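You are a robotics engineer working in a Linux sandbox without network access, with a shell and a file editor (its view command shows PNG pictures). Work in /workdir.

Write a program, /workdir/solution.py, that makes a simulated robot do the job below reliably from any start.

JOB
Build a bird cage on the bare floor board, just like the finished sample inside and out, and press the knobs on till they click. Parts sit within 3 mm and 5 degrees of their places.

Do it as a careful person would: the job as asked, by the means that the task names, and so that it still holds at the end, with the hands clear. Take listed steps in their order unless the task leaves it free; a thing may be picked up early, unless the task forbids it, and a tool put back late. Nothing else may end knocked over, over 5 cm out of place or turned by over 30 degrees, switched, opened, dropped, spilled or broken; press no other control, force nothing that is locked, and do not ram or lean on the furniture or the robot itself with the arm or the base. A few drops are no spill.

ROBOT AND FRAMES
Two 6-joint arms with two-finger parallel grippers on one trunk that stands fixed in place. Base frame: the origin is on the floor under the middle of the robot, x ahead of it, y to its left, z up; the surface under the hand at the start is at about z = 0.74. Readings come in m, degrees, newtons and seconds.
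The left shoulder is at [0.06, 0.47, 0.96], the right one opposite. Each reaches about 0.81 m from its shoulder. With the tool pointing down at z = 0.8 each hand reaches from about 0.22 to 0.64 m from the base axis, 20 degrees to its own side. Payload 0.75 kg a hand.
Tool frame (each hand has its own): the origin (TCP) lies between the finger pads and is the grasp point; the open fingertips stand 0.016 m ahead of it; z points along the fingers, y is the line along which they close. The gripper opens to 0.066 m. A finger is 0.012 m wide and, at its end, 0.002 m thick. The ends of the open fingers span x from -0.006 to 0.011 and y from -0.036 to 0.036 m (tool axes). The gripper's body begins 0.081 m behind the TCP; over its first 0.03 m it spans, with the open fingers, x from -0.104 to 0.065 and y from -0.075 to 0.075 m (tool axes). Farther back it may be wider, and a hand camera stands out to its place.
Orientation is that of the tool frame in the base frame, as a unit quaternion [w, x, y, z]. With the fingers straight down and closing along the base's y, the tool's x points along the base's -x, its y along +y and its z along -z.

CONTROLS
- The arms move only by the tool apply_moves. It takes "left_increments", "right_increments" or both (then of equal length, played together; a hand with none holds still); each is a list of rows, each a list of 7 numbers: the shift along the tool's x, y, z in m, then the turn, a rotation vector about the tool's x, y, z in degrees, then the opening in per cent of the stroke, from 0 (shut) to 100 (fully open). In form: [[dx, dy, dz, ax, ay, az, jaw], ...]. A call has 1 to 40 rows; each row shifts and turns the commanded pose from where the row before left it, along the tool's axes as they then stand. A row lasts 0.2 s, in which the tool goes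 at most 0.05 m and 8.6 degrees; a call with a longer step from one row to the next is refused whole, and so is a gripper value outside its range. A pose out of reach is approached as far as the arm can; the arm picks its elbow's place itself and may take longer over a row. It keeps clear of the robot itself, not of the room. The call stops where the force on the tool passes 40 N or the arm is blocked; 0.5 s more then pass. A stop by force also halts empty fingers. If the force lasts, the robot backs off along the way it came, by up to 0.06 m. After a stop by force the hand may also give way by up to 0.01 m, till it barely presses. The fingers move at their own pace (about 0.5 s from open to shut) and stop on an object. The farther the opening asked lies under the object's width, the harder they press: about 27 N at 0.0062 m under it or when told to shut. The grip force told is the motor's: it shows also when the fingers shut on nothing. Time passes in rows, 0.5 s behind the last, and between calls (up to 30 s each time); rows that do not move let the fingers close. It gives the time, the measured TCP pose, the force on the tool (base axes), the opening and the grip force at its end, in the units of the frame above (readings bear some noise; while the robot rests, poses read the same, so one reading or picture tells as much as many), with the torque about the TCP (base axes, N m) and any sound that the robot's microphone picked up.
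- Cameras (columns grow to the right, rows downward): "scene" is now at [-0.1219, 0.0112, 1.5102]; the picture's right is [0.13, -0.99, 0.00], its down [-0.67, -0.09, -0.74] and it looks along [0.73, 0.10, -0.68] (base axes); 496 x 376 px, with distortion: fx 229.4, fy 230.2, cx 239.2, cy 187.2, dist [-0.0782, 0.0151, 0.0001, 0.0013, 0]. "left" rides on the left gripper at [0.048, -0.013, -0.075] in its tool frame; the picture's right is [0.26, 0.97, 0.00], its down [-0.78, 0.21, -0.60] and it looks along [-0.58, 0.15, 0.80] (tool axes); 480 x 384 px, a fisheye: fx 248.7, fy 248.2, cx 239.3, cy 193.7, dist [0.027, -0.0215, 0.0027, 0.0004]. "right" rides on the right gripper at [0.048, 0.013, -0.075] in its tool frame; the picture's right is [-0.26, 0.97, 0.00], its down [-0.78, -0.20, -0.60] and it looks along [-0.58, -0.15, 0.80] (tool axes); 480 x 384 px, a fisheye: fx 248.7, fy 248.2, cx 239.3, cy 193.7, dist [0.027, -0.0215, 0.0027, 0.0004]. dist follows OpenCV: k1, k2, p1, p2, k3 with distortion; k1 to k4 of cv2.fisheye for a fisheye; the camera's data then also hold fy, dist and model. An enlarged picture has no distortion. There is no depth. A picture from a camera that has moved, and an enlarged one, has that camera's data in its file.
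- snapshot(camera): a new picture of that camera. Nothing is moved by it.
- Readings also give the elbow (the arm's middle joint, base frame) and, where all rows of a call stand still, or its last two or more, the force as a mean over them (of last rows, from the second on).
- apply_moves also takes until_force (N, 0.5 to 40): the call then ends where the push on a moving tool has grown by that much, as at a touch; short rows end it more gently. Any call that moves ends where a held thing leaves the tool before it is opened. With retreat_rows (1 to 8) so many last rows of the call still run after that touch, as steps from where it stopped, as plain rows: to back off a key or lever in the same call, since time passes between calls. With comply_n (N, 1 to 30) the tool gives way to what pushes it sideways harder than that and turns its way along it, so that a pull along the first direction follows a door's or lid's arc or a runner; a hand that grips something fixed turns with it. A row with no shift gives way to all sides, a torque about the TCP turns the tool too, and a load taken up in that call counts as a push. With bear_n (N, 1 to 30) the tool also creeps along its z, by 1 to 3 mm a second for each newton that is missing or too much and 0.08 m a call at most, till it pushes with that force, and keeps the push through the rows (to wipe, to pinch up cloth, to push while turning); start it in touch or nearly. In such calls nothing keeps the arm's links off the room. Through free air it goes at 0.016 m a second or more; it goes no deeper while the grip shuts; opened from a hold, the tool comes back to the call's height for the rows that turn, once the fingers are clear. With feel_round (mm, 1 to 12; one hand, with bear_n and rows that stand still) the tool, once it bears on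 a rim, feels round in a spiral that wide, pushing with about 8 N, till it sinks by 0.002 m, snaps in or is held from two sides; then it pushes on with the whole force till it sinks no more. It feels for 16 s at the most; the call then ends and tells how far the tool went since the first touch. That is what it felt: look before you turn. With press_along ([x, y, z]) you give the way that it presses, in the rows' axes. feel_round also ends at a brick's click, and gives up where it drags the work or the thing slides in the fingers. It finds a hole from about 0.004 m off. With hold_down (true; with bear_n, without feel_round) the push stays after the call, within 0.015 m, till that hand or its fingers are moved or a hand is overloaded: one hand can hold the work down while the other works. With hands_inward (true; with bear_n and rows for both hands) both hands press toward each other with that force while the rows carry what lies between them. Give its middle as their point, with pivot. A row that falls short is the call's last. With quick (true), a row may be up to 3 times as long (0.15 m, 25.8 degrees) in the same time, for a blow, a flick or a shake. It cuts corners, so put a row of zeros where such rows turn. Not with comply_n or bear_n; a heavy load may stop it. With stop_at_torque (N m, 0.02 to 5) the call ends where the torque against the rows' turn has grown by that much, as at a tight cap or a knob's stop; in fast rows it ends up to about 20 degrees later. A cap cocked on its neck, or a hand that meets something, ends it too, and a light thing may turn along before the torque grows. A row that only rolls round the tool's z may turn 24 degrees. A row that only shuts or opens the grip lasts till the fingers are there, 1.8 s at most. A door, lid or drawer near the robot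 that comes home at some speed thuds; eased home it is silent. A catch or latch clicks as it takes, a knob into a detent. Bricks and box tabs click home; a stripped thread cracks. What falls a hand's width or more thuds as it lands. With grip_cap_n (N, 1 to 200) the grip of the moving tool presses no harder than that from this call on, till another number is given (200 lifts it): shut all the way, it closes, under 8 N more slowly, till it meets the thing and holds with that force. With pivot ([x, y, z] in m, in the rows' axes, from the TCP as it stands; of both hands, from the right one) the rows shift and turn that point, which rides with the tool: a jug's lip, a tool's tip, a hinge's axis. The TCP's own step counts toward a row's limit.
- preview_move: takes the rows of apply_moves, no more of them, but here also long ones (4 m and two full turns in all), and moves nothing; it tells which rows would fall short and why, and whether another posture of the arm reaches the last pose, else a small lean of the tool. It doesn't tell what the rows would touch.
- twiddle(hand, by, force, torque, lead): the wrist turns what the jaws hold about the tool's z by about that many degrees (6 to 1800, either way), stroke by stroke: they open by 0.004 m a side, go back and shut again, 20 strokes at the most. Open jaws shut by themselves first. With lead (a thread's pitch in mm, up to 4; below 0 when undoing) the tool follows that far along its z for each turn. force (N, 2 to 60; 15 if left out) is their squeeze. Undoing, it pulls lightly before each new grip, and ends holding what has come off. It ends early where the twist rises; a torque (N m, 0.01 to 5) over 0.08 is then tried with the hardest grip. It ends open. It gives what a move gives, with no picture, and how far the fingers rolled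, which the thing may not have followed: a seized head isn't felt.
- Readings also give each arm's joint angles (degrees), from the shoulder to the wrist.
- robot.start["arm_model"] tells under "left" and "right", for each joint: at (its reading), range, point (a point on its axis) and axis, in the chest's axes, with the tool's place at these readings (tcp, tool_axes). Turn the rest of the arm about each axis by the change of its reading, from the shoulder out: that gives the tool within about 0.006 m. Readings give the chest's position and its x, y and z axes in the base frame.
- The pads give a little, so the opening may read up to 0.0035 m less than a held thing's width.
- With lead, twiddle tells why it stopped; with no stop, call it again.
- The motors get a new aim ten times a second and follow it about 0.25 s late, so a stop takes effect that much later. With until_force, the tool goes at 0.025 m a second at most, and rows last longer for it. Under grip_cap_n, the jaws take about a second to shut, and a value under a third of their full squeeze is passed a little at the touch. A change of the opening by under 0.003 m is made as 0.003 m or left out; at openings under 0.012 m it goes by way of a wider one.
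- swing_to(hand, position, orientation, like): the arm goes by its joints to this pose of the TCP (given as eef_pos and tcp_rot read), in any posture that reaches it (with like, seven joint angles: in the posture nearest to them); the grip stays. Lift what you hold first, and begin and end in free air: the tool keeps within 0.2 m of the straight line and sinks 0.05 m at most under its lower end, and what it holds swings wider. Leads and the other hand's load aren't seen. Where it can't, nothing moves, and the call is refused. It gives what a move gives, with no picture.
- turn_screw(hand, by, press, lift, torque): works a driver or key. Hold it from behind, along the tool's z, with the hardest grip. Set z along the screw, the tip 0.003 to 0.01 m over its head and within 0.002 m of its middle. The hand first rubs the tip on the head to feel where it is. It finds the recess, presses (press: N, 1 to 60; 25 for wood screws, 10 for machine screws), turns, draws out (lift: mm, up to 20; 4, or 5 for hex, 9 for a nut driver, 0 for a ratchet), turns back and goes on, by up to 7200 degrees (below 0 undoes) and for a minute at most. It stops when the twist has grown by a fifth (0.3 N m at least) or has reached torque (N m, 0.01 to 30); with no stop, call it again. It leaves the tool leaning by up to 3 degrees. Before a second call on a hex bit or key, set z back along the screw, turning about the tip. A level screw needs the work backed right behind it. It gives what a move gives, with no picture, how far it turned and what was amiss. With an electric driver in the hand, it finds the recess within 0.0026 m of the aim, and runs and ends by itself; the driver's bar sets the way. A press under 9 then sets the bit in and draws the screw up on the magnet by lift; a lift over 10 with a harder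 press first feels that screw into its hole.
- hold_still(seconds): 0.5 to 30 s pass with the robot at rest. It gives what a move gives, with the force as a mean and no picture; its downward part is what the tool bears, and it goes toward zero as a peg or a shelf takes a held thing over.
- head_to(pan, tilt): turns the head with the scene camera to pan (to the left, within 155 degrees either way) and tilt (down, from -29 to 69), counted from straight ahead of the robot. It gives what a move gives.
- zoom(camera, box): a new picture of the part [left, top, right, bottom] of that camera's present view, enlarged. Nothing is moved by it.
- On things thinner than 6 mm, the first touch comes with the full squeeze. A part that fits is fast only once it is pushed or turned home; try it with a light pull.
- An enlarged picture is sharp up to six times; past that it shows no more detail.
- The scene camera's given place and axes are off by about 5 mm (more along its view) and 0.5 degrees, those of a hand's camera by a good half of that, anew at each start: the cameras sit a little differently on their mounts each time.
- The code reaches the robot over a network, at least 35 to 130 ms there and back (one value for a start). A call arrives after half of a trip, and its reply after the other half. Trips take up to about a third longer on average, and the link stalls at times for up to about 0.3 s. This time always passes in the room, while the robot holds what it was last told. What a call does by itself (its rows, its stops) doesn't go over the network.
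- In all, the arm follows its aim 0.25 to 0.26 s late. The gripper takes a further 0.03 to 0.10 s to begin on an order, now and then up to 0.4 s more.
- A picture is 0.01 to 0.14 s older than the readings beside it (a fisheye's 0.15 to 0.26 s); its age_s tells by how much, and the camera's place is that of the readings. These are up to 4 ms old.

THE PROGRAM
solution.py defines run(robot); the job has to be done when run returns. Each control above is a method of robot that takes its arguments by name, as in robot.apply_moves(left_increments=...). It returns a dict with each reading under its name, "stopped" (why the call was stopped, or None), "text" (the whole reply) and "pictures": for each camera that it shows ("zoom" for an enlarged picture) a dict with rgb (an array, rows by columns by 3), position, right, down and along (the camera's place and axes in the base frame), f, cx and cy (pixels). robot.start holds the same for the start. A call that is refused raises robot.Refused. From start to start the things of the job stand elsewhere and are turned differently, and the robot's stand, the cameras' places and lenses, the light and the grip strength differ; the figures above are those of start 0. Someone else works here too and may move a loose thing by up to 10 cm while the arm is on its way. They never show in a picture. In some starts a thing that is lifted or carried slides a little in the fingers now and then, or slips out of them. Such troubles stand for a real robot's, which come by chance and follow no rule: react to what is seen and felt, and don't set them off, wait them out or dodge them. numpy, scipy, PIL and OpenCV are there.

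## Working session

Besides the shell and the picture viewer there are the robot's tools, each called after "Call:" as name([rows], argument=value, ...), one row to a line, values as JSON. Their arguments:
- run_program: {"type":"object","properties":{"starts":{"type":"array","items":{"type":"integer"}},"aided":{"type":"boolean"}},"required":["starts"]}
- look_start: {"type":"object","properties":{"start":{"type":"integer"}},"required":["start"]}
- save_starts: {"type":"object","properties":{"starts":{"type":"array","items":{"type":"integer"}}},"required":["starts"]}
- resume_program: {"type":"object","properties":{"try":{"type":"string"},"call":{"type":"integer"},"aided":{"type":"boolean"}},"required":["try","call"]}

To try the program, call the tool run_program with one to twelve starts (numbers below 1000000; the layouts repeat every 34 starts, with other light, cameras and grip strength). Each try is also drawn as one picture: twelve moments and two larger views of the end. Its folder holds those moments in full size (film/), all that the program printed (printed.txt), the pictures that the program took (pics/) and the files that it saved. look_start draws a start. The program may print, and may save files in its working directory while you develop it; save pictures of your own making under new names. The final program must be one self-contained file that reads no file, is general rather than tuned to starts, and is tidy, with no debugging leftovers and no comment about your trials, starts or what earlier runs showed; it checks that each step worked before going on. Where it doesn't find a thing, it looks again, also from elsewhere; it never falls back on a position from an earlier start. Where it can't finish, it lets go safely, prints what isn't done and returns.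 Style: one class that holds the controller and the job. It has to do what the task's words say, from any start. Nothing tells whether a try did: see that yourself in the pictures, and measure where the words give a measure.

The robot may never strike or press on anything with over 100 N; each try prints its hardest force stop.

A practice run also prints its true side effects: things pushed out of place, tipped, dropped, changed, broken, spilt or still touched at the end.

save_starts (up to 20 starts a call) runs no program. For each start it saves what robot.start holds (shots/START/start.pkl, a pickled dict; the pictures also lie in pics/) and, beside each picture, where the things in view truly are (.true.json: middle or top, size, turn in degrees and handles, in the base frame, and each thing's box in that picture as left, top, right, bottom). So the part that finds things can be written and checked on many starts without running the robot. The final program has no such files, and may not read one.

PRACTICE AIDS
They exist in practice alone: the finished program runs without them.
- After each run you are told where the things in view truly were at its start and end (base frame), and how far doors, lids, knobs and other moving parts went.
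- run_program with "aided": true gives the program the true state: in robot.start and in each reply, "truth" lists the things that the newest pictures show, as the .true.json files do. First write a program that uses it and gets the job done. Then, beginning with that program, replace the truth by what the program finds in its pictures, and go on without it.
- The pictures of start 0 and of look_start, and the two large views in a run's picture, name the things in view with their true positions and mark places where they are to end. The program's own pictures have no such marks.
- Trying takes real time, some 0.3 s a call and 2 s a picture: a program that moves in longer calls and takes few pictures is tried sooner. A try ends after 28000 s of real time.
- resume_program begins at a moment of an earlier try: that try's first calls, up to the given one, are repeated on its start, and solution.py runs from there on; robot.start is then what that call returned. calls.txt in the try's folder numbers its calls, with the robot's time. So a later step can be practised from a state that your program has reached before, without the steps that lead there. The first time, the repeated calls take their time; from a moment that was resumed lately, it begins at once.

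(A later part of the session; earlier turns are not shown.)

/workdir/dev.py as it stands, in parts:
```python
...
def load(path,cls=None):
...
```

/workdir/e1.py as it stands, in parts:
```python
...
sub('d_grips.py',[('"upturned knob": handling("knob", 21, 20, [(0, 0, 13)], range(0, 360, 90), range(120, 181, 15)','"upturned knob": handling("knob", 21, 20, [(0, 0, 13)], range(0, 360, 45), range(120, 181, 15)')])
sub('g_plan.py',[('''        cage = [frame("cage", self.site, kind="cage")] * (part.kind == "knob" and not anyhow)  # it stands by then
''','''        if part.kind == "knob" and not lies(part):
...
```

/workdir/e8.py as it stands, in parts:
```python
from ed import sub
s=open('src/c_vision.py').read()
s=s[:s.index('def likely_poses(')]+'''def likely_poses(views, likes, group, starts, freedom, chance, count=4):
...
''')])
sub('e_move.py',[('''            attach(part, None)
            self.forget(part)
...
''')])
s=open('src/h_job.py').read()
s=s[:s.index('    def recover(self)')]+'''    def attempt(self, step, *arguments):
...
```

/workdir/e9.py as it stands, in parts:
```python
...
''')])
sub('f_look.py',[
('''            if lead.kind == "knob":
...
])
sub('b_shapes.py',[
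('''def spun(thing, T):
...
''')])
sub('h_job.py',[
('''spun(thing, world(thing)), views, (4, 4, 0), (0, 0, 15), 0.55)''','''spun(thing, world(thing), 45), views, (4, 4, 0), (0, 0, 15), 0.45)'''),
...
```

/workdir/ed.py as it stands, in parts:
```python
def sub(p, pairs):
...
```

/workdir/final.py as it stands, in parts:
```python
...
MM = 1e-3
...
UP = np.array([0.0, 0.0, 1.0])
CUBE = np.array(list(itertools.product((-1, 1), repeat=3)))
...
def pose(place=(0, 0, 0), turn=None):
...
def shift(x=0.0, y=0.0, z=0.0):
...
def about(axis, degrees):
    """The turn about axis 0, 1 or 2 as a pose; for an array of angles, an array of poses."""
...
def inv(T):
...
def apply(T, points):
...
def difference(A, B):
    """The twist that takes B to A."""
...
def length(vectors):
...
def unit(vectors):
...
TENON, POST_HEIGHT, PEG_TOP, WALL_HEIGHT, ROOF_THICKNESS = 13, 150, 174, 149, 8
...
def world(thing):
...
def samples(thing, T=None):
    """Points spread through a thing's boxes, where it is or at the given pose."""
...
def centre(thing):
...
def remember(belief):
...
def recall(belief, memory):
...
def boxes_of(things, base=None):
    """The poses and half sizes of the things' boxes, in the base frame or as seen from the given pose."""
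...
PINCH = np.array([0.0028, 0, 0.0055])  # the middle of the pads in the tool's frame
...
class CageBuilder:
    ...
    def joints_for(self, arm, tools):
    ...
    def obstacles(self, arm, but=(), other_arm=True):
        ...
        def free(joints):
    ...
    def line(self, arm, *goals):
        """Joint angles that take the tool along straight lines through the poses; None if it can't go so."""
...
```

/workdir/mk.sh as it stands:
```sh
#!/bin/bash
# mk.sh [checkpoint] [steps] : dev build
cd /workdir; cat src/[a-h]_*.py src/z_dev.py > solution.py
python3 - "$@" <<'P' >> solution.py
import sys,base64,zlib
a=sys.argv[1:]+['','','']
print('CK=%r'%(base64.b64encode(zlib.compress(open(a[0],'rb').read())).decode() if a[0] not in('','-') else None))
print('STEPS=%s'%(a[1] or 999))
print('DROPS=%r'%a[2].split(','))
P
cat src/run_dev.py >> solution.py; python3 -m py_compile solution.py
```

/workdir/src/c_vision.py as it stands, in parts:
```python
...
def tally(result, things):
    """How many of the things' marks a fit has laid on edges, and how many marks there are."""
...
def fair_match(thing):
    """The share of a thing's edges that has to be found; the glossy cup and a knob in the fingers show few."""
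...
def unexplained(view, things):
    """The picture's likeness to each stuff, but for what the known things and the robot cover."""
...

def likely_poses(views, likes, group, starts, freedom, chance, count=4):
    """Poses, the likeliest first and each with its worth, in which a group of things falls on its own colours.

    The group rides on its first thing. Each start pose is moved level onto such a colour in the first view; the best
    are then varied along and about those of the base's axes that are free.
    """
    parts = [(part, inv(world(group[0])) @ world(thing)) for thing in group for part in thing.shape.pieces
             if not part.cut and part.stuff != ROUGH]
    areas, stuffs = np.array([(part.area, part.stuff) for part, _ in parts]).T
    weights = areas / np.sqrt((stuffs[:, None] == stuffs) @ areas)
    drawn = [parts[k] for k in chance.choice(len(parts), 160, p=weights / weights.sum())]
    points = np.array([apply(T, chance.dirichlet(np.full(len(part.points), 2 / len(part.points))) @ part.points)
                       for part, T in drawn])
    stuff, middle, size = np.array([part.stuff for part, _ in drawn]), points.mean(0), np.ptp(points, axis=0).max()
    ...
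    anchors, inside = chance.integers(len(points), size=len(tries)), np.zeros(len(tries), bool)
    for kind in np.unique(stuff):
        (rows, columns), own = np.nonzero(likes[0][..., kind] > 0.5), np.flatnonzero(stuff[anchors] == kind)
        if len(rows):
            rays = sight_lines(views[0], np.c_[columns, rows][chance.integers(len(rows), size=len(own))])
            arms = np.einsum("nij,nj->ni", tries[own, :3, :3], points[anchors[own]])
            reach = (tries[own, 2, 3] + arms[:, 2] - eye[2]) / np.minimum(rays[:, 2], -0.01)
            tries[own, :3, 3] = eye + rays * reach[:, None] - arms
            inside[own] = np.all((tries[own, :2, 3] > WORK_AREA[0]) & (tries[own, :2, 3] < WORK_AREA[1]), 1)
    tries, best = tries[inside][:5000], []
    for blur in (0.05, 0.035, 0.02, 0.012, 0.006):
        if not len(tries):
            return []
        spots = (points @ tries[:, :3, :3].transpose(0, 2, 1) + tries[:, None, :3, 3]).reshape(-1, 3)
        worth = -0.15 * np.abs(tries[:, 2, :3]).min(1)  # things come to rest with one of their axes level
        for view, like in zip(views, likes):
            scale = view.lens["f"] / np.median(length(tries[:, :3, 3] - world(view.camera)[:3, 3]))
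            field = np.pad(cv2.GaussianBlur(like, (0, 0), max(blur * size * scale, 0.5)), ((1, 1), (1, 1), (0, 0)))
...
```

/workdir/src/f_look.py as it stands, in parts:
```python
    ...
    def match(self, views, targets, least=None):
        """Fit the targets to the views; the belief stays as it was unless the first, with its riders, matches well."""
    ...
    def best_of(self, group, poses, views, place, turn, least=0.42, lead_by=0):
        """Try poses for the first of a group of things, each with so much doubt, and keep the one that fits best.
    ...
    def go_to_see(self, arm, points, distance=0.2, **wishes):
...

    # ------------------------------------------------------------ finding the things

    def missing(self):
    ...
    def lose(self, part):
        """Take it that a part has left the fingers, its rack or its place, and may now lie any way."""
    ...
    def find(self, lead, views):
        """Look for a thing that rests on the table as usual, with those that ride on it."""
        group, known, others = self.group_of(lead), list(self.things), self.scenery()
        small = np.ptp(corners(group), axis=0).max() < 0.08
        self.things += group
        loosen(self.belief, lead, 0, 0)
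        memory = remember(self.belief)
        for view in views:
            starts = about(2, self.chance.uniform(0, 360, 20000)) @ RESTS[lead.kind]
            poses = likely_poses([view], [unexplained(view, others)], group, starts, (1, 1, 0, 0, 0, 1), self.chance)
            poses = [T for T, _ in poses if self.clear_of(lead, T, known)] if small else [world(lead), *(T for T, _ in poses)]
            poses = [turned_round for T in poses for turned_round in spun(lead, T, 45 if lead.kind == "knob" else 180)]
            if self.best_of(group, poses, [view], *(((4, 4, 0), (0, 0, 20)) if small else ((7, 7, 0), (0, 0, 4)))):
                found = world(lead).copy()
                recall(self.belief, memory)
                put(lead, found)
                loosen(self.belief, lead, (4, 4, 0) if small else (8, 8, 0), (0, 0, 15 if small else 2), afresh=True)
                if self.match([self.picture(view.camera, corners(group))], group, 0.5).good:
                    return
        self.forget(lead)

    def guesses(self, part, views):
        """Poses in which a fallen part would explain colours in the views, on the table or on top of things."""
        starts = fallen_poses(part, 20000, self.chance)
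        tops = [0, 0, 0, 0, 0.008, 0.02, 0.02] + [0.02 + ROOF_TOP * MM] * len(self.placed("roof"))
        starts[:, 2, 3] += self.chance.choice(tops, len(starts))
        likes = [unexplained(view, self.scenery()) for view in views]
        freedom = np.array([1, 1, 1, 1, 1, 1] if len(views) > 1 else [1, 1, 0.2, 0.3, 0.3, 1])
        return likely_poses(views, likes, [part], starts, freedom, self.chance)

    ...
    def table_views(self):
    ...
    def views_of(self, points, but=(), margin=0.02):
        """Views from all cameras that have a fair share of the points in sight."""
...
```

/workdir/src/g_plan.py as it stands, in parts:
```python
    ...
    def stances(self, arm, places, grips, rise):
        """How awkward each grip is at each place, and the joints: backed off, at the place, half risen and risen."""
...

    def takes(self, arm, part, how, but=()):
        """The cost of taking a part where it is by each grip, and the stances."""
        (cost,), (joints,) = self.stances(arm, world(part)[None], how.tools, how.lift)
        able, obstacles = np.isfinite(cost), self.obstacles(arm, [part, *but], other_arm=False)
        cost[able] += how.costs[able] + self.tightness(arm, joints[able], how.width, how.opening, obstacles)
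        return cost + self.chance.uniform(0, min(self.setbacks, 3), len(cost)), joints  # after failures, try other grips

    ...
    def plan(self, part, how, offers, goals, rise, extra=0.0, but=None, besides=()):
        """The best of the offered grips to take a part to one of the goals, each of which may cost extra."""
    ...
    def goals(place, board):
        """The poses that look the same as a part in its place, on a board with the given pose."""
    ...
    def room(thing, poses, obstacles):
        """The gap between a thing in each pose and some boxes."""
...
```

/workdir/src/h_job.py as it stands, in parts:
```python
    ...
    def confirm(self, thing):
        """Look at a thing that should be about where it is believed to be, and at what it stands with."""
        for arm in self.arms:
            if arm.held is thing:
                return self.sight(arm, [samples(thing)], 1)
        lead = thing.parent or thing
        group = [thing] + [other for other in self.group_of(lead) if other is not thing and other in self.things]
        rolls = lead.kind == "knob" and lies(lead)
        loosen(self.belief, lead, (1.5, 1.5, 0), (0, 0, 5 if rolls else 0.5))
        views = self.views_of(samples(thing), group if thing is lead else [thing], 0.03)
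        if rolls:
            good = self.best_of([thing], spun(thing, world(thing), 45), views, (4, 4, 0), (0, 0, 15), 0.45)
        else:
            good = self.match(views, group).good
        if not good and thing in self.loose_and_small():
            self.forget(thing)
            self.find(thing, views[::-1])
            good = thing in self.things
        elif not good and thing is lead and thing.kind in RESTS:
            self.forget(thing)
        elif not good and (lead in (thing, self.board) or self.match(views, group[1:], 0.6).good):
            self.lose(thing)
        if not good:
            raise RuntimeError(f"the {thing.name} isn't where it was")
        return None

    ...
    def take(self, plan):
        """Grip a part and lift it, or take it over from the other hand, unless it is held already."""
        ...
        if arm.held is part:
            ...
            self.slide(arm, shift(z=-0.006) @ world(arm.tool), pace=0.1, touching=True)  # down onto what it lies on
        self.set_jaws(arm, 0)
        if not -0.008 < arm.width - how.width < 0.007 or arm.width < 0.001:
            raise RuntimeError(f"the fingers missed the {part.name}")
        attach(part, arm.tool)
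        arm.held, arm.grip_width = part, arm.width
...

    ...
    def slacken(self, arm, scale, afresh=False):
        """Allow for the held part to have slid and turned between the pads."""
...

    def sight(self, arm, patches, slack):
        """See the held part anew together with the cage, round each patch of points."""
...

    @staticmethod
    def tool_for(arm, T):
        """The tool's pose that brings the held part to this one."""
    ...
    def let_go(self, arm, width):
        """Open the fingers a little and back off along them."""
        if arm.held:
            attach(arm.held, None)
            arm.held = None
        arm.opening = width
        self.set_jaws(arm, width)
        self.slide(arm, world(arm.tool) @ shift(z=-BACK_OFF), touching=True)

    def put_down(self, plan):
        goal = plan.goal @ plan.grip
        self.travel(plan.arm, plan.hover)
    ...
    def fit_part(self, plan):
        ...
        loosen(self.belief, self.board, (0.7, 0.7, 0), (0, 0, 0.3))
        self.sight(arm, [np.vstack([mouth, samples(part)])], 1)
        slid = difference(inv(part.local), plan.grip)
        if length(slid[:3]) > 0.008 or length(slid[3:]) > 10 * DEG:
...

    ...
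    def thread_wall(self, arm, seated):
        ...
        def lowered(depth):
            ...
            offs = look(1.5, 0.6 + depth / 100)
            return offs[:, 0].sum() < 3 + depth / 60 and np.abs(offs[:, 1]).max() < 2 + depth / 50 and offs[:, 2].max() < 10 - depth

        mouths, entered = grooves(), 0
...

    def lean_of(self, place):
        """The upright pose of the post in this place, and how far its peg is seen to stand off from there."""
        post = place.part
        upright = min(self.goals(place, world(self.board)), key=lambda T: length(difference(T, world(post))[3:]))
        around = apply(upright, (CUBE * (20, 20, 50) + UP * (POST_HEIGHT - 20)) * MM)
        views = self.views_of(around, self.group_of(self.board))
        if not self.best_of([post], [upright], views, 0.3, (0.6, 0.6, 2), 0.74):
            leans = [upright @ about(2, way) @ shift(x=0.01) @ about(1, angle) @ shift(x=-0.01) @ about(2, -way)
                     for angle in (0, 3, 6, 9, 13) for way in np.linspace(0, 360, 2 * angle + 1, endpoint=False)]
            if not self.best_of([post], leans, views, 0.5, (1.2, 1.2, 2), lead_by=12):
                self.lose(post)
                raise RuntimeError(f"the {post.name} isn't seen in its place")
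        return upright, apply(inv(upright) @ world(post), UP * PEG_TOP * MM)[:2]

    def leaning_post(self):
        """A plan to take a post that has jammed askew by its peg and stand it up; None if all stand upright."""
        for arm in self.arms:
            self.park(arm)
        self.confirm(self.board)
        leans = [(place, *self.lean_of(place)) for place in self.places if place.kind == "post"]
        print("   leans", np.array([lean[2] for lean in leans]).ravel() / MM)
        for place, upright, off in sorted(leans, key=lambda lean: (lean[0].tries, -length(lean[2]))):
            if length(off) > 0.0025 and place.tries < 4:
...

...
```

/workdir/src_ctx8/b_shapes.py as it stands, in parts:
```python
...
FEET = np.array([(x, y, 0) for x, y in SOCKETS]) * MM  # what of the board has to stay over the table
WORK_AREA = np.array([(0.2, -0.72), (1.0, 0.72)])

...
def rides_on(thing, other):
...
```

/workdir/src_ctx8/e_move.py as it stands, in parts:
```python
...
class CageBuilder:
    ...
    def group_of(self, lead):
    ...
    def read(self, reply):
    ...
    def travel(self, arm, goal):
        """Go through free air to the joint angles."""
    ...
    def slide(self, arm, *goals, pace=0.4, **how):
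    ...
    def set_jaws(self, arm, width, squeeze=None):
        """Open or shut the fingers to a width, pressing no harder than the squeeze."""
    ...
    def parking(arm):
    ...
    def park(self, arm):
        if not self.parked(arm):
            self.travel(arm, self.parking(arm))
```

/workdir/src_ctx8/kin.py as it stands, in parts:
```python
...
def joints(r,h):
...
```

View /workdir/m.png

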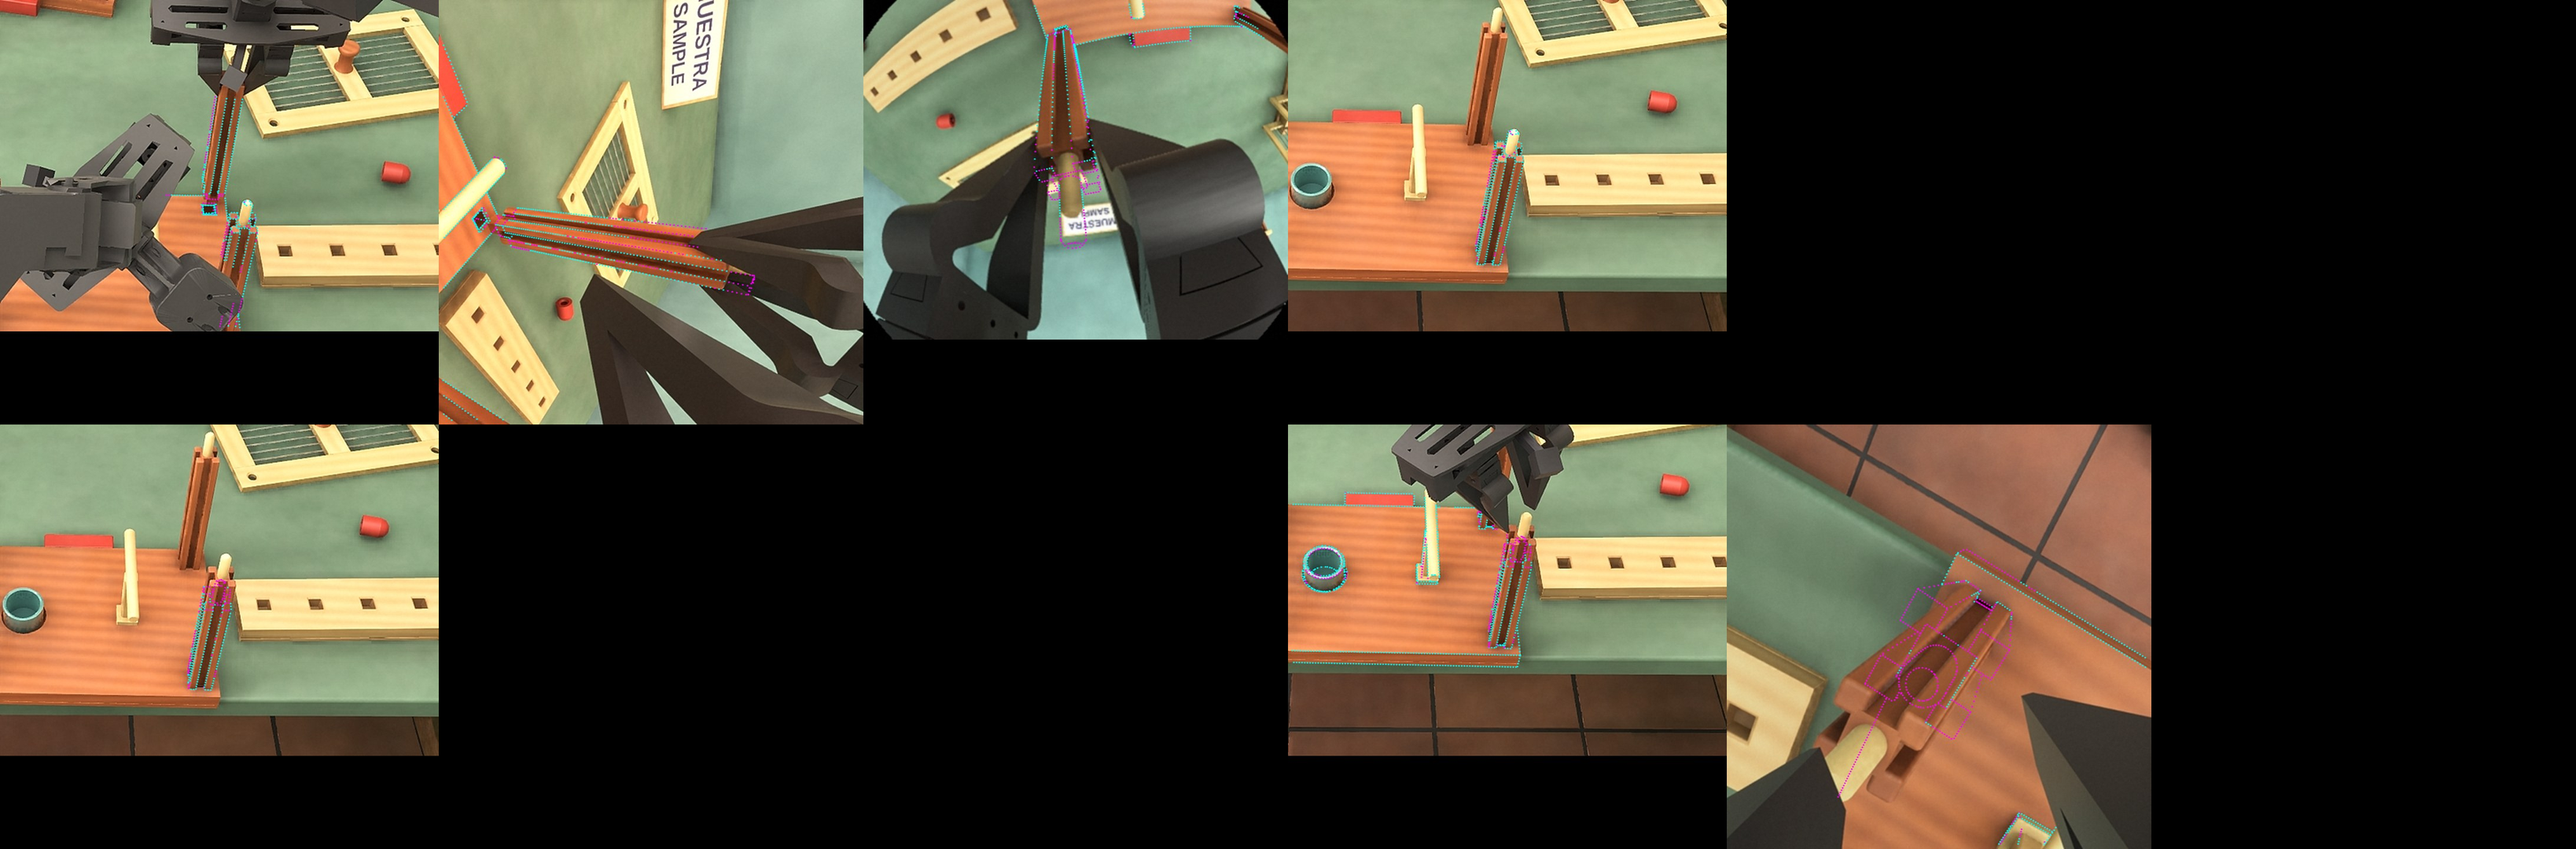

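```bash
cd /workdir; cat > e10.py <<'E'
from ed import sub
s=open('src/h_job.py').read()
a=s.index('    def sight(self');b=s.index('    @staticmethod\n    def tool_for')
s=s[:a]+'''    def sight(self, arm, patches, slack, tries=1):
        """See the held part anew together with the cage, round each patch of points.

        Of the ways in which it may have sunk and turned between the pads, at least so many are tried.
        """
        part, cage = arm.held, self.group_of(self.board)
        views = [view for points in patches for view in self.views_of(points, [part, *cage])]
        memory, best, score = remember(self.belief), None, 0
        down = unit(-world(arm.tool)[2, :3] * (1, 0, 1)) * MM
        for number, (sunk, turn, scale) in enumerate(((0, 0, slack), (0, 0, 5), (7, 0, 4), (14, 0, 4), (21, 0, 4), (0, 0, 12),
                                                      (0, 20, 10), (0, -20, 10), (0, 40, 10), (0, -40, 10))):
            if number >= tries and score > (1.7 if number < 5 else 1.4) * fair_match(part):
                break
            part.local = pose(PINCH + sunk * down) @ about(1, turn) @ pose(-PINCH) @ part.local
            self.slacken(arm, scale)
            if number:
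                self.match(views, [part])
            result = self.match(views, [part, *cage])
            worth = result.match[part.name] - bool(number) * 0.7 / np.sqrt(result.count[part.name] + 9) - abs(turn) / 300
            if result.good and worth > score:
                best, score, (hits, count) = remember(self.belief), worth, tally(result, cage)
            recall(self.belief, memory)
        if not best:
            raise RuntimeError(f"the {part.name} isn't seen in the fingers")
        if hits < 0.35 * count - 30:
            raise RuntimeError("the board isn't where it was")
        recall(self.belief, best)

'''+s[b:]
a=s.index('    def lean_of(self');b=s.index('    def leaning_post')
s=s[:a]+'''    def lean_of(self, place):
        """The upright pose of the post in this place, and how far its peg is seen to stand off from there."""
        post, cage = place.part, self.group_of(self.board)
        upright = min(self.goals(place, world(self.board)), key=lambda T: length(difference(T, world(post))[3:]))
        around = apply(upright, (CUBE * (20, 20, 50) + UP * (POST_HEIGHT - 20)) * MM)
        leans = [upright @ about(2, way) @ shift(x=0.01) @ about(1, angle) @ shift(x=-0.01) @ about(2, -way)
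                 for angle in (0, 3, 6, 9, 13) for way in np.linspace(0, 360, 2 * angle + 1, endpoint=False)]
        for closely in (False, True):  # a lean along the head's line of sight is easily mistaken
            if closely:
                self.look_closely(around, 0.2, [post])
            views = self.views_of(around, cage)
            if closely:
                self.match(views, [thing for thing in cage if thing is not post])
            seen = (self.best_of([post], [upright], views, 0.3, (0.6, 0.6, 2), 0.74)
                    or self.best_of([post], leans, views, 0.5, (1.2, 1.2, 2), lead_by=12))
            off = apply(inv(upright) @ world(post), UP * PEG_TOP * MM)[:2]
            if seen and (closely or length(off) < 0.0025):
                return upright, off
        self.lose(post)
        raise RuntimeError(f"the {post.name} isn't seen in its place")

'''+s[b:]
open('src/h_job.py','w').write(s)
sub('h_job.py',[
('self.sight(arm, [np.vstack([mouth, samples(part)])], 1)\n','self.sight(arm, [np.vstack([mouth, samples(part)])], 1, 5)\n'),
('return self.sight(arm, [samples(thing)], 1)','return self.sight(arm, [samples(thing)], 1, 5)'),
('''        self.set_jaws(arm, 0)
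        self.slide(arm, plan.goal @ inv''','''        self.set_jaws(arm, 0)
        if not 0.003 < arm.width < 0.011:
            raise RuntimeError(f"the fingers missed the peg of the {post.name}")
        self.slide(arm, plan.goal @ inv'''),
('''        for arm in self.arms:
            self.park(arm)
        self.confirm(self.board)
        leans = [(place, *self.lean_of(place)) for place in self.places if place.kind == "post"]
''','''        self.park_both()
        self.confirm(self.board)
        leans = [(place, *self.lean_of(place)) for place in self.places if place.kind == "post"]
'''),
('''            off = apply(inv(upright) @ world(post), UP * PEG_TOP * MM)[:2]
            if seen''','''            off = apply(inv(upright) @ world(post), UP * PEG_TOP * MM)[:2]
            self.park_both()
            if seen'''),
])
sub('e_move.py',[('''            self.travel(arm, self.parking(arm))
''','''            self.travel(arm, self.parking(arm))

    def park_both(self):
        for arm in self.arms:
            self.park(arm)
''')])
sub('f_look.py',[
('''        for arm in self.arms:
            self.park(arm)
        views = self.table_views()''','''        self.park_both()
        views = self.table_views()'''),
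('''            for arm in self.arms:
                if not arm.held and self.go_to_see(arm, points, 0.2 if small else 0.25, but=[self.board]):
                    break
''','''            self.look_closely(points, 0.2 if small else 0.25, [self.board])
'''),
('''    # ------------------------------------------------------------ finding the things
''','''    def look_closely(self, points, distance, but):
        """Bring the camera of a free hand, the nearer one if it can, to where it sees the points."""
        arms = sorted(self.arms, key=lambda arm: arm.side * points[:, 1].mean())
        return any(not arm.held and self.go_to_see(arm, points, distance, but=but) for arm in arms)

    # ------------------------------------------------------------ finding the things
''')])
E
python3 e10.py; ./mk.sh runs/028_start131/ck273.pkl 4
```

```text
(no output)
```

Call:
resume_program(try="028_start131", call=273)

```text
start 131: the program ran to its end; ended at 725 s after 231 calls; force stops 0; side effects: cage left is still touched; picture: runs/031_start131/film.png
truly, at the start (base frame, m): cage floor board middle [0.579, 0.041, 0.75], turned 91.0 degrees; cage post middle [0.435, -0.259, 0.84], turned -89.0 degrees; cage post middle [0.436, -0.309, 0.84], turned -89.0 degrees; cage post middle [0.437, -0.359, 0.84], turned -89.0 degrees; cage post middle [0.438, -0.409, 0.84], turned -89.0 degrees; short cage wall middle [0.494, 0.27, 0.822], turned -84.0 degrees; short cage wall middle [0.563, 0.277, 0.822], turned -84.0 degrees; cage door wall middle [0.633, 0.285, 0.822], turned -84.0 degrees; long cage wall middle [0.703, 0.293, 0.822], turned -84.0 degrees; bird perch middle [0.434, -0.209, 0.788], turned -89.0 degrees; seed cup middle [0.532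, -0.129, 0.756], turned -106.0 degrees; cage roof middle [0.705, -0.318, 0.76], turned -78.0 degrees; corner knob middle [0.437, 0.166, 0.75], turned -169.0 degrees; corner knob middle [0.396, 0.28, 0.75], turned -128.0 degrees; corner knob middle [0.403, -0.019, 0.75], turned 168.0 degrees; corner knob middle [0.362, -0.393, 0.75], turned 4.0 degrees
truly, at the end (base frame, m): cage floor board middle [0.427, -0.032, 0.75], turned 89.0 degrees; cage post middle [0.352, 0.077, 0.84], turned 89.0 degrees; cage post middle [0.349, -0.138, 0.84], turned -91.0 degrees; cage post middle [0.488, 0.075, 0.84], turned 89.0 degrees; cage post middle [0.484, -0.141, 0.84], turned -91.0 degrees; short cage wall middle [0.428, 0.019, 1.106], turned 36.0 degrees; short cage wall middle [0.421, 0.076, 0.834], turned -1.0 degrees; cage door wall middle [0.486, -0.033, 0.834], turned -91.0 degrees; long cage wall middle [0.703, 0.293, 0.822], turned -84.0 degrees; bird perch middle [0.418, -0.077, 0.788], turned -91.0 degrees; seed cup middle [0.42, 0.021, 0.762], turned -94.0 degrees; cage roof middle [0.705, -0.318, 0.76], turned -78.0 degrees; corner knob middle [0.437, 0.166, 0.75], turned -169.0 degrees; corner knob middle [0.396, 0.28, 0.75], turned -128.0 degrees; corner knob middle [0.541, -0.341, 0.75], turned 159.0 degrees; corner knob middle [0.362, -0.393, 0.75], turned 4.0 degrees
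moved [-0.36 -0.11 -0.22] [-0.08  0.23 -0.17] 0.2s
  [226@499] match left+right ok short wall 1/wallR:0.55/501 all 0.54 strain 1.1 moved [-0.14  0.65  0.37] [-0.19  0.47 -0.7 ] 0.1s
  [227@499] match left+right ok short wall 1/wallR:0.56/497 board:0.82/151 perch 1/postR:0.87/68 all 0.69 strain 1.7 moved [-0.55 -0.27 -0.27] [-0.13  0.32 -0.23] 0.2s
  [228@499] match left+right ok short wall 1/wallR:0.50/458 all 0.49 strain 1.0 moved [0.14 1.16 0.39] [ 0.03  0.1  -0.45] 0.1s
  [229@499] match left+right ok short wall 1/wallR:0.49/460 board:0.82/150 perch 1/postR:0.87/68 all 0.66 strain 1.6 moved [ 0.03  0.13 -0.19] [-0.01  0.05 -0.02] 0.2s
   jaws @501 0 -> 4.8
END 8 clicked 0 fails 0 cpu 77
```

```bash
cd /workdir; grep -v "audit" runs/031_start131/printed.txt | grep -v '^ *$' | cut -c1-150 | awk 'NR<=14 || !/match/' | grep -v "n=1 " | head -70
```

```text
== @276 t=423 fit post 5/postR right cost 0.1 tilt 15 to [ 482.12 -138.17  760.  ]
  [91@281] match scene+right ok post 5/postR:0.80/371 postR:0.94/424 all 0.87 strain 2.2 moved [ 0.25  0.5  -0.01] [ 0.04  0.01 -0.07] 0.1s
   jaws @283 0 -> 19.0
  [92@289] match scene+left+right ok post 5/postR:0.65/533 board:0.92/357 perch 1/postR:0.92/61 all 0.77 strain 2.9 moved [0.38 0.35 0.33] [ 0.18  0.1
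  [93@289] match scene+left+right ok post 5/postR:0.69/519 all 0.68 strain 1.8 moved [-0.23  0.25  0.52] [ 0.2   0.21 -1.64] 0.1s
  [94@289] match scene+left+right ok post 5/postR:0.70/528 board:0.91/357 perch 1/postR:0.94/60 all 0.80 strain 2.4 moved [ 0.46 -0.08 -0.08] [-0.02 -
  [95@289] match scene+left+right ok post 5/postR:0.61/515 all 0.60 strain 1.7 moved [-1.81  0.7   0.91] [ 0.41  0.99 -1.63] 0.1s
  [96@289] match scene+left+right ok post 5/postR:0.62/525 board:0.91/341 perch 1/postR:0.94/61 all 0.76 strain 2.5 moved [ 0.57 -0.11 -0.23] [-0.01  
  [97@289] match scene+left+right ok post 5/postR:0.60/511 all 0.59 strain 2.0 moved [-1.04  0.53  3.1 ] [ 0.33  0.68 -1.36] 0.1s
  [98@289] match scene+left+right ok post 5/postR:0.59/516 board:0.92/326 perch 1/postR:0.94/61 all 0.74 strain 2.5 moved [ 0.52 -0.07 -0.43] [ 0.01  
  [99@289] match scene+left+right ok post 5/postR:0.55/499 all 0.54 strain 1.7 moved [-1.7   0.55  0.62] [ 0.25  0.75 -1.44] 0.1s
  [100@289] match scene+left+right ok post 5/postR:0.53/518 board:0.94/282 perch 1/postR:0.94/61 all 0.71 strain 2.6 moved [ 0.32 -0.   -0.23] [ 0.04 
  [101@296] match scene+left+right+scene+left+right ok post 5/postR:0.55/1119 board:0.85/899 perch 1/postR:0.80/490 all 0.71 strain 6.5 moved [ 0.52  
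  [102@296] match scene+left+right+scene+left+right ok post 5/postR:0.59/1115 all 0.58 strain 1.0 moved [ 0.18  0.15 -0.03] [ 0.08 -0.01 -0.18] 0.3s
   plug off -7.8 [-0.37 -0.49  5.16] [ 0.08  0.09 -0.08] tool [-0.67  0.17 -0.84]
  [125@319] best_of scene post 3/postR n=67 worth 61.05 at [ 345.71 -135.25  840.51] -92 2.8s
   leans [-0.02 -0.05 -0.05  0.16 -0.19  0.05 -0.24  0.24]
== @321 t=489 fit short wall 2/wallR left cost 0.3 tilt 20 to [417.45  79.49 760.  ]
   jaws @327 0 -> 4.8
   corners [ 2.92  1.02  4.97 -1.52  0.55 13.89] posts [-0.28  0.04  0.14  0.47]
   corners [ 1.5  -0.61 -3.16 -0.28 -0.21  4.75] posts [ 0.02  0.   -0.08 -0.32]
   corners [ 0.44 -0.43 -4.64  1.22 -0.11  3.37] posts [-0.38 -0.02 -0.05 -0.17]
   corners [  1.28  -0.45 -12.15   1.12  -0.35  -3.32] posts [-0.98 -0.11  0.09 -0.1 ]
   corners [  0.71  -0.37 -19.66   0.59  -0.24 -19.66] posts [ 0.01 -0.23  0.27 -0.26]
   corners [  0.6   -0.19 -54.53   0.56  -0.1  -54.19] posts [ 0.23 -0.16  0.35 -0.27]
   corners [  1.     0.35 -95.69   1.77   0.23 -96.25] posts [-1.46 -0.14  0.27  0.65]
  [165@393] best_of scene post 3/postR n=67 worth 64.41 at [ 345.4  -135.16  841.1 ] -92 2.9s
   leans [-0.03 -0.04 -0.13 -0.45 -0.15  0.06 -0.09 -0.01]
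== @395 t=572 fit door wall 3/wallR left cost 1.7 tilt 50 to [483.55 -29.65 760.  ]
   jaws @401 0 -> 5.0
   corners [ 0.81 -0.01  3.91  0.36  1.1  11.24] posts [-0.08  0.26  0.4   0.03]
   corners [ 2.03  1.43 -1.48 -0.9   0.44  7.56] posts [ 0.1  -0.01 -0.    0.13]
   corners [ 0.95  0.83  3.02  0.84  0.15 10.6 ] posts [0.1  0.04 0.72 0.09]
   corners [ 1.76  0.63 -2.9  -1.1   1.    5.53] posts [-0.08  0.19 -1.24  0.05]
   corners [ 0.44  0.15 -4.53  1.4   0.2   3.55] posts [-0.85  0.1  -0.81 -0.03]
   corners [  0.9    0.06 -11.96   1.95   0.73  -3.67] posts [-1.75  0.17  0.1   0.04]
   corners [  0.67  -0.09 -18.73   2.6    0.23 -18.87] posts [-1.6   0.13  0.84  0.22]
   corners [  0.57   1.57 -54.75   2.27   1.91 -54.74] posts [-1.19  0.58  0.82  0.58]
   corners [  0.95  -1.87 -96.64   1.76   0.11 -96.88] posts [-1.34  2.46  0.53 -0.31]
  [215@481] best_of scene post 3/postR n=67 worth 68.57 at [ 334.07 -131.83  841.18] -94 2.8s
   leans [-0.03 -0.17  0.08  0.29  0.25 -0.42  0.04 -0.09]
== @487 t=684 pass short wall 1/wallR left cost 2.8 tilt 10 to [ 455.37  -12.57 1038.75]
   jaws @493 0 -> 4.8
   jaws @501 0 -> 4.8
END 8 clicked 0 fails 0 cpu 77
```

```bash
cd /workdir; python3 - <<'E'
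from ed import sub
sub('h_job.py',[('''            return offs[:, 0].sum() < 3 + depth / 60 and np.abs(offs[:, 1]).max() < 2 + depth / 50 and offs[:, 2].max() < 10 - depth
''','''            return max(offs[:, 0].sum() - 2.7, np.abs(offs[:, 1]).max() - 1.6) < depth / 30 and offs[:, 2].max() < 8 - depth
''')])
E
./mk.sh runs/028_start146/ck462.pkl 6
```

```text
(no output)
```

Call:
resume_program(try="028_start146", call=462)

```text
start 146: the program ran to its end; ended at 856 s after 102 calls; force stops 0; side effects: cage right is still touched; picture: runs/032_start146/film.png
truly, at the start (base frame, m): cage floor board middle [0.551, 0.069, 0.75], turned -89.0 degrees; cage post middle [0.45, -0.169, 0.84], turned -87.0 degrees; cage post middle [0.452, -0.219, 0.84], turned -87.0 degrees; cage post middle [0.455, -0.269, 0.84], turned -87.0 degrees; cage post middle [0.458, -0.319, 0.84], turned -87.0 degrees; short cage wall middle [0.489, 0.406, 0.822], turned -75.0 degrees; short cage wall middle [0.557, 0.424, 0.822], turned -75.0 degrees; cage door wall middle [0.625, 0.442, 0.822], turned -75.0 degrees; long cage wall middle [0.692, 0.461, 0.822], turned -75.0 degrees; bird perch middle [0.447, -0.12, 0.788], turned -87.0 degrees; seed cup middle [0.371, -0.249, 0.756], turned 102.0 degrees; cage roof middle [0.681, -0.204, 0.76], turned 15.0 degrees; corner knob middle [0.592, 0.294, 0.75], turned -61.0 degrees; corner knob middle [0.376, -0.169, 0.75], turned -22.0 degrees; corner knob middle [0.384, -0.068, 0.75], turned -72.0 degrees; corner knob middle [0.501, 0.262, 0.75], turned 20.0 degrees
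truly, at the end (base frame, m): cage floor board middle [0.46, 0.048, 0.75], turned -3.0 degrees; cage post middle [0.572, 0.119, 0.84], turned -94.0 degrees; cage post middle [0.374, 0.218, 0.76], turned -93.0 degrees; cage post middle [0.585, 0.325, 0.767], turned -26.0 degrees; cage post middle [0.565, -0.017, 0.84], turned 178.0 degrees; short cage wall middle [0.489, 0.406, 0.822], turned -75.0 degrees; short cage wall middle [0.329, 0.509, 1.072], turned 7.0 degrees; cage door wall middle [0.625, 0.442, 0.822], turned -75.0 degrees; long cage wall middle [0.692, 0.461, 0.822], turned -75.0 degrees; bird perch middle [0.415, 0.059, 0.788], turned -3.0 degrees; seed cup middle [0.512, 0.054, 0.762], turned 174.0 degrees; cage roof middle [0.681, -0.204, 0.76], turned 15.0 degrees; corner knob middle [0.596, 0.296, 0.75], turned 39.0 degrees; corner knob middle [0.376, -0.169, 0.75], turned -22.0 degrees; corner knob middle [0.427, -0.478, 0.75], turned -153.0 degrees; corner knob middle [0.501, 0.262, 0.75], turned 20.0 degrees
5@[261 299 769] 0.95@[274 311 753] 0.95@[273 308 757] 0.3s
  [g@562] post 3/postR right+scene 0.90@[256 199 735] 0.90@[253 183 760] 0.90@[251 195 739] 0.7s
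  [g@562] post 3/postR scene+right 0.91@[254 194 739] 0.91@[250 188 748] 0.90@[247 187 747] 0.7s
  [168@562] best_of right+scene post 3/postR n=8 worth 0.00 at [603.45 347.98 764.73] 120 0.7s
  [g@563] post 3/postR scene 0.76@[602 340 759] 0.75@[595 338 767] 0.75@[576 338 798] 0.5s
  [169@563] best_of scene post 3/postR n=4 worth 55.85 at [576.34 338.   796.65] -144 0.2s
== @563 [169] fallen post 3/postR [576.34 338.   796.65] up [-0.96  0.05 -0.27]
the post 3 of the post rack can't be brought to its place
END 5 clicked 0 fails 7 cpu 63
```

```bash
cd /workdir; grep -v "audit" runs/032_start146/printed.txt | grep -v '^ *$' | cut -c1-150 | head -36
```

```text
  [g@466] short wall 2/wallR scene 0.88@[322  54 815] 0.65@[409  69 762] 0.65@[382 122 816] 0.3s
  [g@466] short wall 2/wallR scene 0.71@[ 248 -280  801] 0.71@[ 264 -273  805] 0.68@[ 236 -256  810] 0.2s
  [g@466] short wall 2/wallR scene 0.73@[233 425 803] 0.69@[253 456 809] 0.69@[236 431 801] 0.2s
  [g@469] short wall 2/wallR left+scene 0.79@[349  55 832] 0.70@[349  52 849] 0.65@[349  69 827] 0.6s
  [g@469] short wall 2/wallR scene+left 0.86@[348  55 845] 0.58@[313  51 828] 0.54@[407  57 762] 0.5s
  [145@469] best_of left+scene short wall 2/wallR n=50 worth 278.82 at [350.13  57.99 839.71] -90 5.2s
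== @469 [145] fallen short wall 2/wallR [350.13  57.99 839.71] up [ 0.07 -0.02  1.  ]
  [146@473] match scene+left ok short wall 2/wallR:0.94/640 all 0.93 strain 1.1 moved [-0.15 -0.18 -0.05] [-0.1   0.1  -0.19] 0.1s
   jaws @476 0 -> 4.8
the left arm can't move straight there
the left arm can't move straight there
  [147@482] match scene ok board:0.92/182 perch 1/postR:0.87/215 post 2/postR:0.82/149 all 0.56 strain 4.7 moved [2.81 3.78 0.  ] [-0.   -0.   -1.72] 
  [148@483] best_of scene post 2/postR n=1 worth 19.76 at [571.94 119.34 840.5 ] -92 0.0s
  [149@484] best_of scene post 3/postR n=1 worth 0.00 at [356.4  130.26 840.19] 86 0.0s
  [150@484] best_of scene post 3/postR n=67 worth 0.00 at [356.4  130.26 840.19] 86 2.8s
  [151@487] match scene+right ok board:0.86/260 perch 1/postR:0.82/261 post 2/postR:0.84/190 all 0.67 strain 2.0 moved [0.08 0.03 0.  ] [-0.    0.   -
  [152@487] best_of scene+right post 3/postR n=1 worth 0.00 at [356.53 130.36 840.19] 86 0.1s
  [153@487] best_of scene+right post 3/postR n=67 worth 0.00 at [356.53 130.36 840.19] 86 5.6s
the post 3 of the post rack isn't seen in its place
  [g@492] post 3/postR scene 0.93@[ 279 -160  763] 0.93@[ 268 -125  780] 0.93@[ 289 -166  750] 0.3s
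  [g@492] post 3/postR scene 0.95@[ 238 -201  754] 0.95@[ 231 -195  771] 0.95@[ 240 -140  748] 0.3s
  [g@492] post 3/postR scene 0.95@[256 302 770] 0.95@[273 311 761] 0.95@[273 306 751] 0.3s
  [g@495] post 3/postR right+scene 0.87@[243 206 770] 0.87@[237 198 779] 0.87@[241 203 775] 0.6s
  [g@495] post 3/postR scene+right 0.90@[240 214 765] 0.90@[244 126 757] 0.89@[235 125 772] 0.5s
  [154@495] best_of right+scene post 3/postR n=17 worth 0.00 at [356.53 130.36 840.19] 86 1.1s
  [g@498] post 3/postR right+scene 0.90@[217 160 808] 0.89@[231 173 770] 0.88@[208 175 817] 0.7s
  [g@498] post 3/postR scene+right 0.86@[217 323 802] 0.84@[249 318 762] 0.84@[251 228 731] 0.6s
  [155@498] best_of right+scene post 3/postR n=17 worth 0.00 at [356.53 130.36 840.19] 86 1.1s
  [g@501] post 3/postR right+scene 0.90@[ 294 -132  738] 0.90@[ 255 -212  777] 0.90@[ 253 -212  773] 0.6s
  [g@501] post 3/postR scene+right 0.89@[ 291 -145  742] 0.88@[ 261 -214  778] 0.87@[ 272 -196  763] 0.6s
  [156@501] best_of right+scene post 3/postR n=17 worth 0.00 at [356.53 130.36 840.19] 86 1.0s
== @501 [156] fallen post 3/postR not found
  [g@506] post 3/postR scene 0.95@[ 283 -173  748] 0.95@[ 272 -168  773] 0.95@[ 226 -132  770] 0.3s
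  [g@506] post 3/postR scene 0.95@[ 256 -197  772] 0.94@[ 234 -193  769] 0.94@[ 236 -126  756] 0.2s
  [g@506] post 3/postR scene 0.95@[259 300 768] 0.94@[261 296 772] 0.94@[268 301 760] 0.2s
  [g@509] post 3/postR right+scene 0.90@[288 181 735] 0.90@[287 183 746] 0.89@[290 168 740] 0.6s
```

View /workdir/runs/032_start146/film.png

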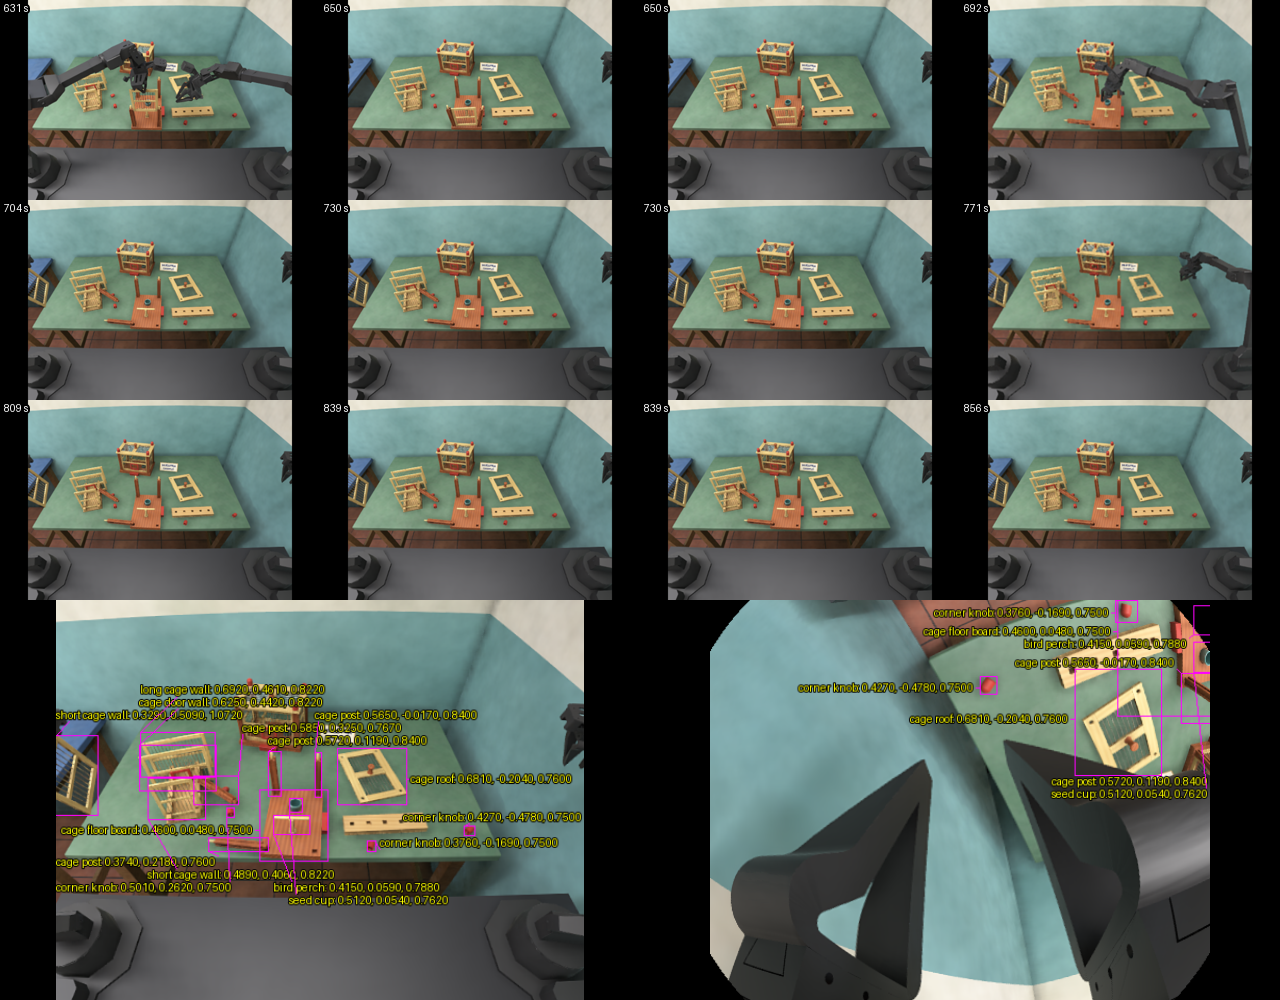

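```bash
cd /workdir; cat > e10.py <<'E'
from ed import sub
sub('g_plan.py',[
('''    def takes(self, arm, part, how, but=()):
        """The cost of taking a part where it is by each grip, and the stances."""
        (cost,), (joints,) = self.stances(arm, world(part)[None], how.tools, how.lift)
''','''    def way_out(self, part):
        """How far a part has to rise to come clear of what it sticks in."""
        rises = np.arange(0, 0.2, 0.01)
        others = boxes_of([thing for thing in self.things if not rides_on(thing, part)])
        clear = self.room(part, np.array([shift(z=z) for z in rises]) @ world(part), others) > 0.001
        return 0 if clear[0] else rises[clear.argmax()] + 0.01

    def takes(self, arm, part, how, but=()):
        """The cost of taking a part where it is by each grip, and the stances."""
        rise = max(how.lift, self.way_out(part) if "wall" in part.kind and part.parent is None else 0)
        (cost,), (joints,) = self.stances(arm, world(part)[None], how.tools, rise)
'''),
])
sub('h_job.py',[
('''        if arm.held:
            rises = np.array([shift(z=z) for z in np.arange(0, 0.2, 0.01)])
            clear = self.room(arm.held, rises @ world(arm.held), self.obstacles(arm, other_arm=False)) > 0.001
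            if not clear[0]:
                self.slide(arm, shift(z=0.01) @ rises[clear.argmax()] @ world(arm.tool), pace=0.2, touching=True)
''','''        if arm.held:
            part, rise = arm.held, self.way_out(arm.held)
            if rise and self.line(arm, shift(z=rise) @ world(arm.tool)) is None:
                self.let_go(arm, arm.opening)
                self.lose(part)
                raise RuntimeError(f"the {part.name} can't be lifted out with this grip")
            if rise:
                self.slide(arm, shift(z=rise) @ world(arm.tool), pace=0.2, touching=True)
'''),
])
sub('c_vision.py',[
('def likely_poses(views, likes, group, starts, freedom, chance, count=4):','def likely_poses(views, likes, group, starts, freedom, edge, chance, count=4):'),
('''            inside[own] = np.all((tries[own, :2, 3] > WORK_AREA[0]) & (tries[own, :2, 3] < WORK_AREA[1]), 1)
''','''            x, y = tries[own, :2, 3].T
            inside[own] = (x > edge(y) - 0.01) & (x < TABLE_REACH[0]) & (np.abs(y) < TABLE_REACH[1])
'''),
('''    The group rides on its first thing. Each start pose is moved level onto such a colour in the first view; the best
    are then varied along and about those of the base's axes that are free.
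''','''    The group rides on its first thing. Each start pose is moved level onto such a colour in the first view, behind the
    table's edge; the best are then varied along and about those of the base's axes that are free.
'''),
])
sub('b_shapes.py',[('WORK_AREA = np.array([(0.2, -0.72), (1.0, 0.72)])','TABLE_REACH = (1.0, 0.72)  # how far ahead and to either side things are looked for')])
sub('f_look.py',[
('''            poses = likely_poses([view], [unexplained(view, others)], group, starts, (1, 1, 0, 0, 0, 1), self.chance)
''','''            poses = likely_poses([view], [unexplained(view, others)], group, starts, (1, 1, 0, 0, 0, 1), self.edge, self.chance)
'''),
('likely_poses(views, likes, [part], starts, freedom, self.chance)','likely_poses(views, likes, [part], starts, freedom, self.edge, self.chance)'),
])
E
python3 e10.py; grep -n WORK_AREA src/*.py; ./mk.sh runs/028_start146/ck462.pkl 6; python3 - <<'E'
from dev import *
d=load('runs/032_start146/fail476.pkl') if os.path.exists('runs/032_start146/fail476.pkl') else None
import glob;print(sorted(glob.glob('runs/032_start146/fail*')))
E
```

```text
Traceback (most recent call last):
  File "<stdin>", line 2, in <module>
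NameError: name 'os' is not defined. Did you forget to import 'os'?
```

```bash
cd /workdir; ls runs/032_start146/fail*; python3 - <<'E'
from dev import *
f=sorted(glob.glob('runs/032_start146/fail*'))[0]
d=load(f);a=d.arms[0];print(a.joints,a.held.name,centre(a.held),d.way_out(a.held))
for z in np.arange(0.02,0.2,.02): print(round(z,2),d.joints_for(a,shift(z=z)@world(a.tool))[int(a.joints[4]<0)])
E
```

```text
runs/032_start146/fail477.pkl
runs/032_start146/fail488.pkl
runs/032_start146/fail539.pkl
runs/032_start146/fail543.pkl
runs/032_start146/fail554.pkl
runs/032_start146/fail563.pkl
[-55.64  34.74  58.21   1.29  90.98  33.48] short wall 2 of the wall rack [0.35 0.06 0.89] 0.13
0.02 [-55.66  34.59  54.64   1.32  94.68  33.6 ]
0.04 [-55.65  34.84  50.38   1.34  98.68  33.76]
0.06 [-55.64  35.58  45.25   1.38 103.08  33.93]
0.08 [-55.64  37.02  38.79   1.43 108.08  34.14]
0.1 [-55.63  39.83  29.7    1.54 114.36  34.42]
0.12 [-55.63    nan    nan    nan    nan    nan]
0.14 [-55.62    nan    nan    nan    nan    nan]
0.16 [-55.62    nan    nan    nan    nan    nan]
0.18 [-55.61    nan    nan    nan    nan    nan]
```

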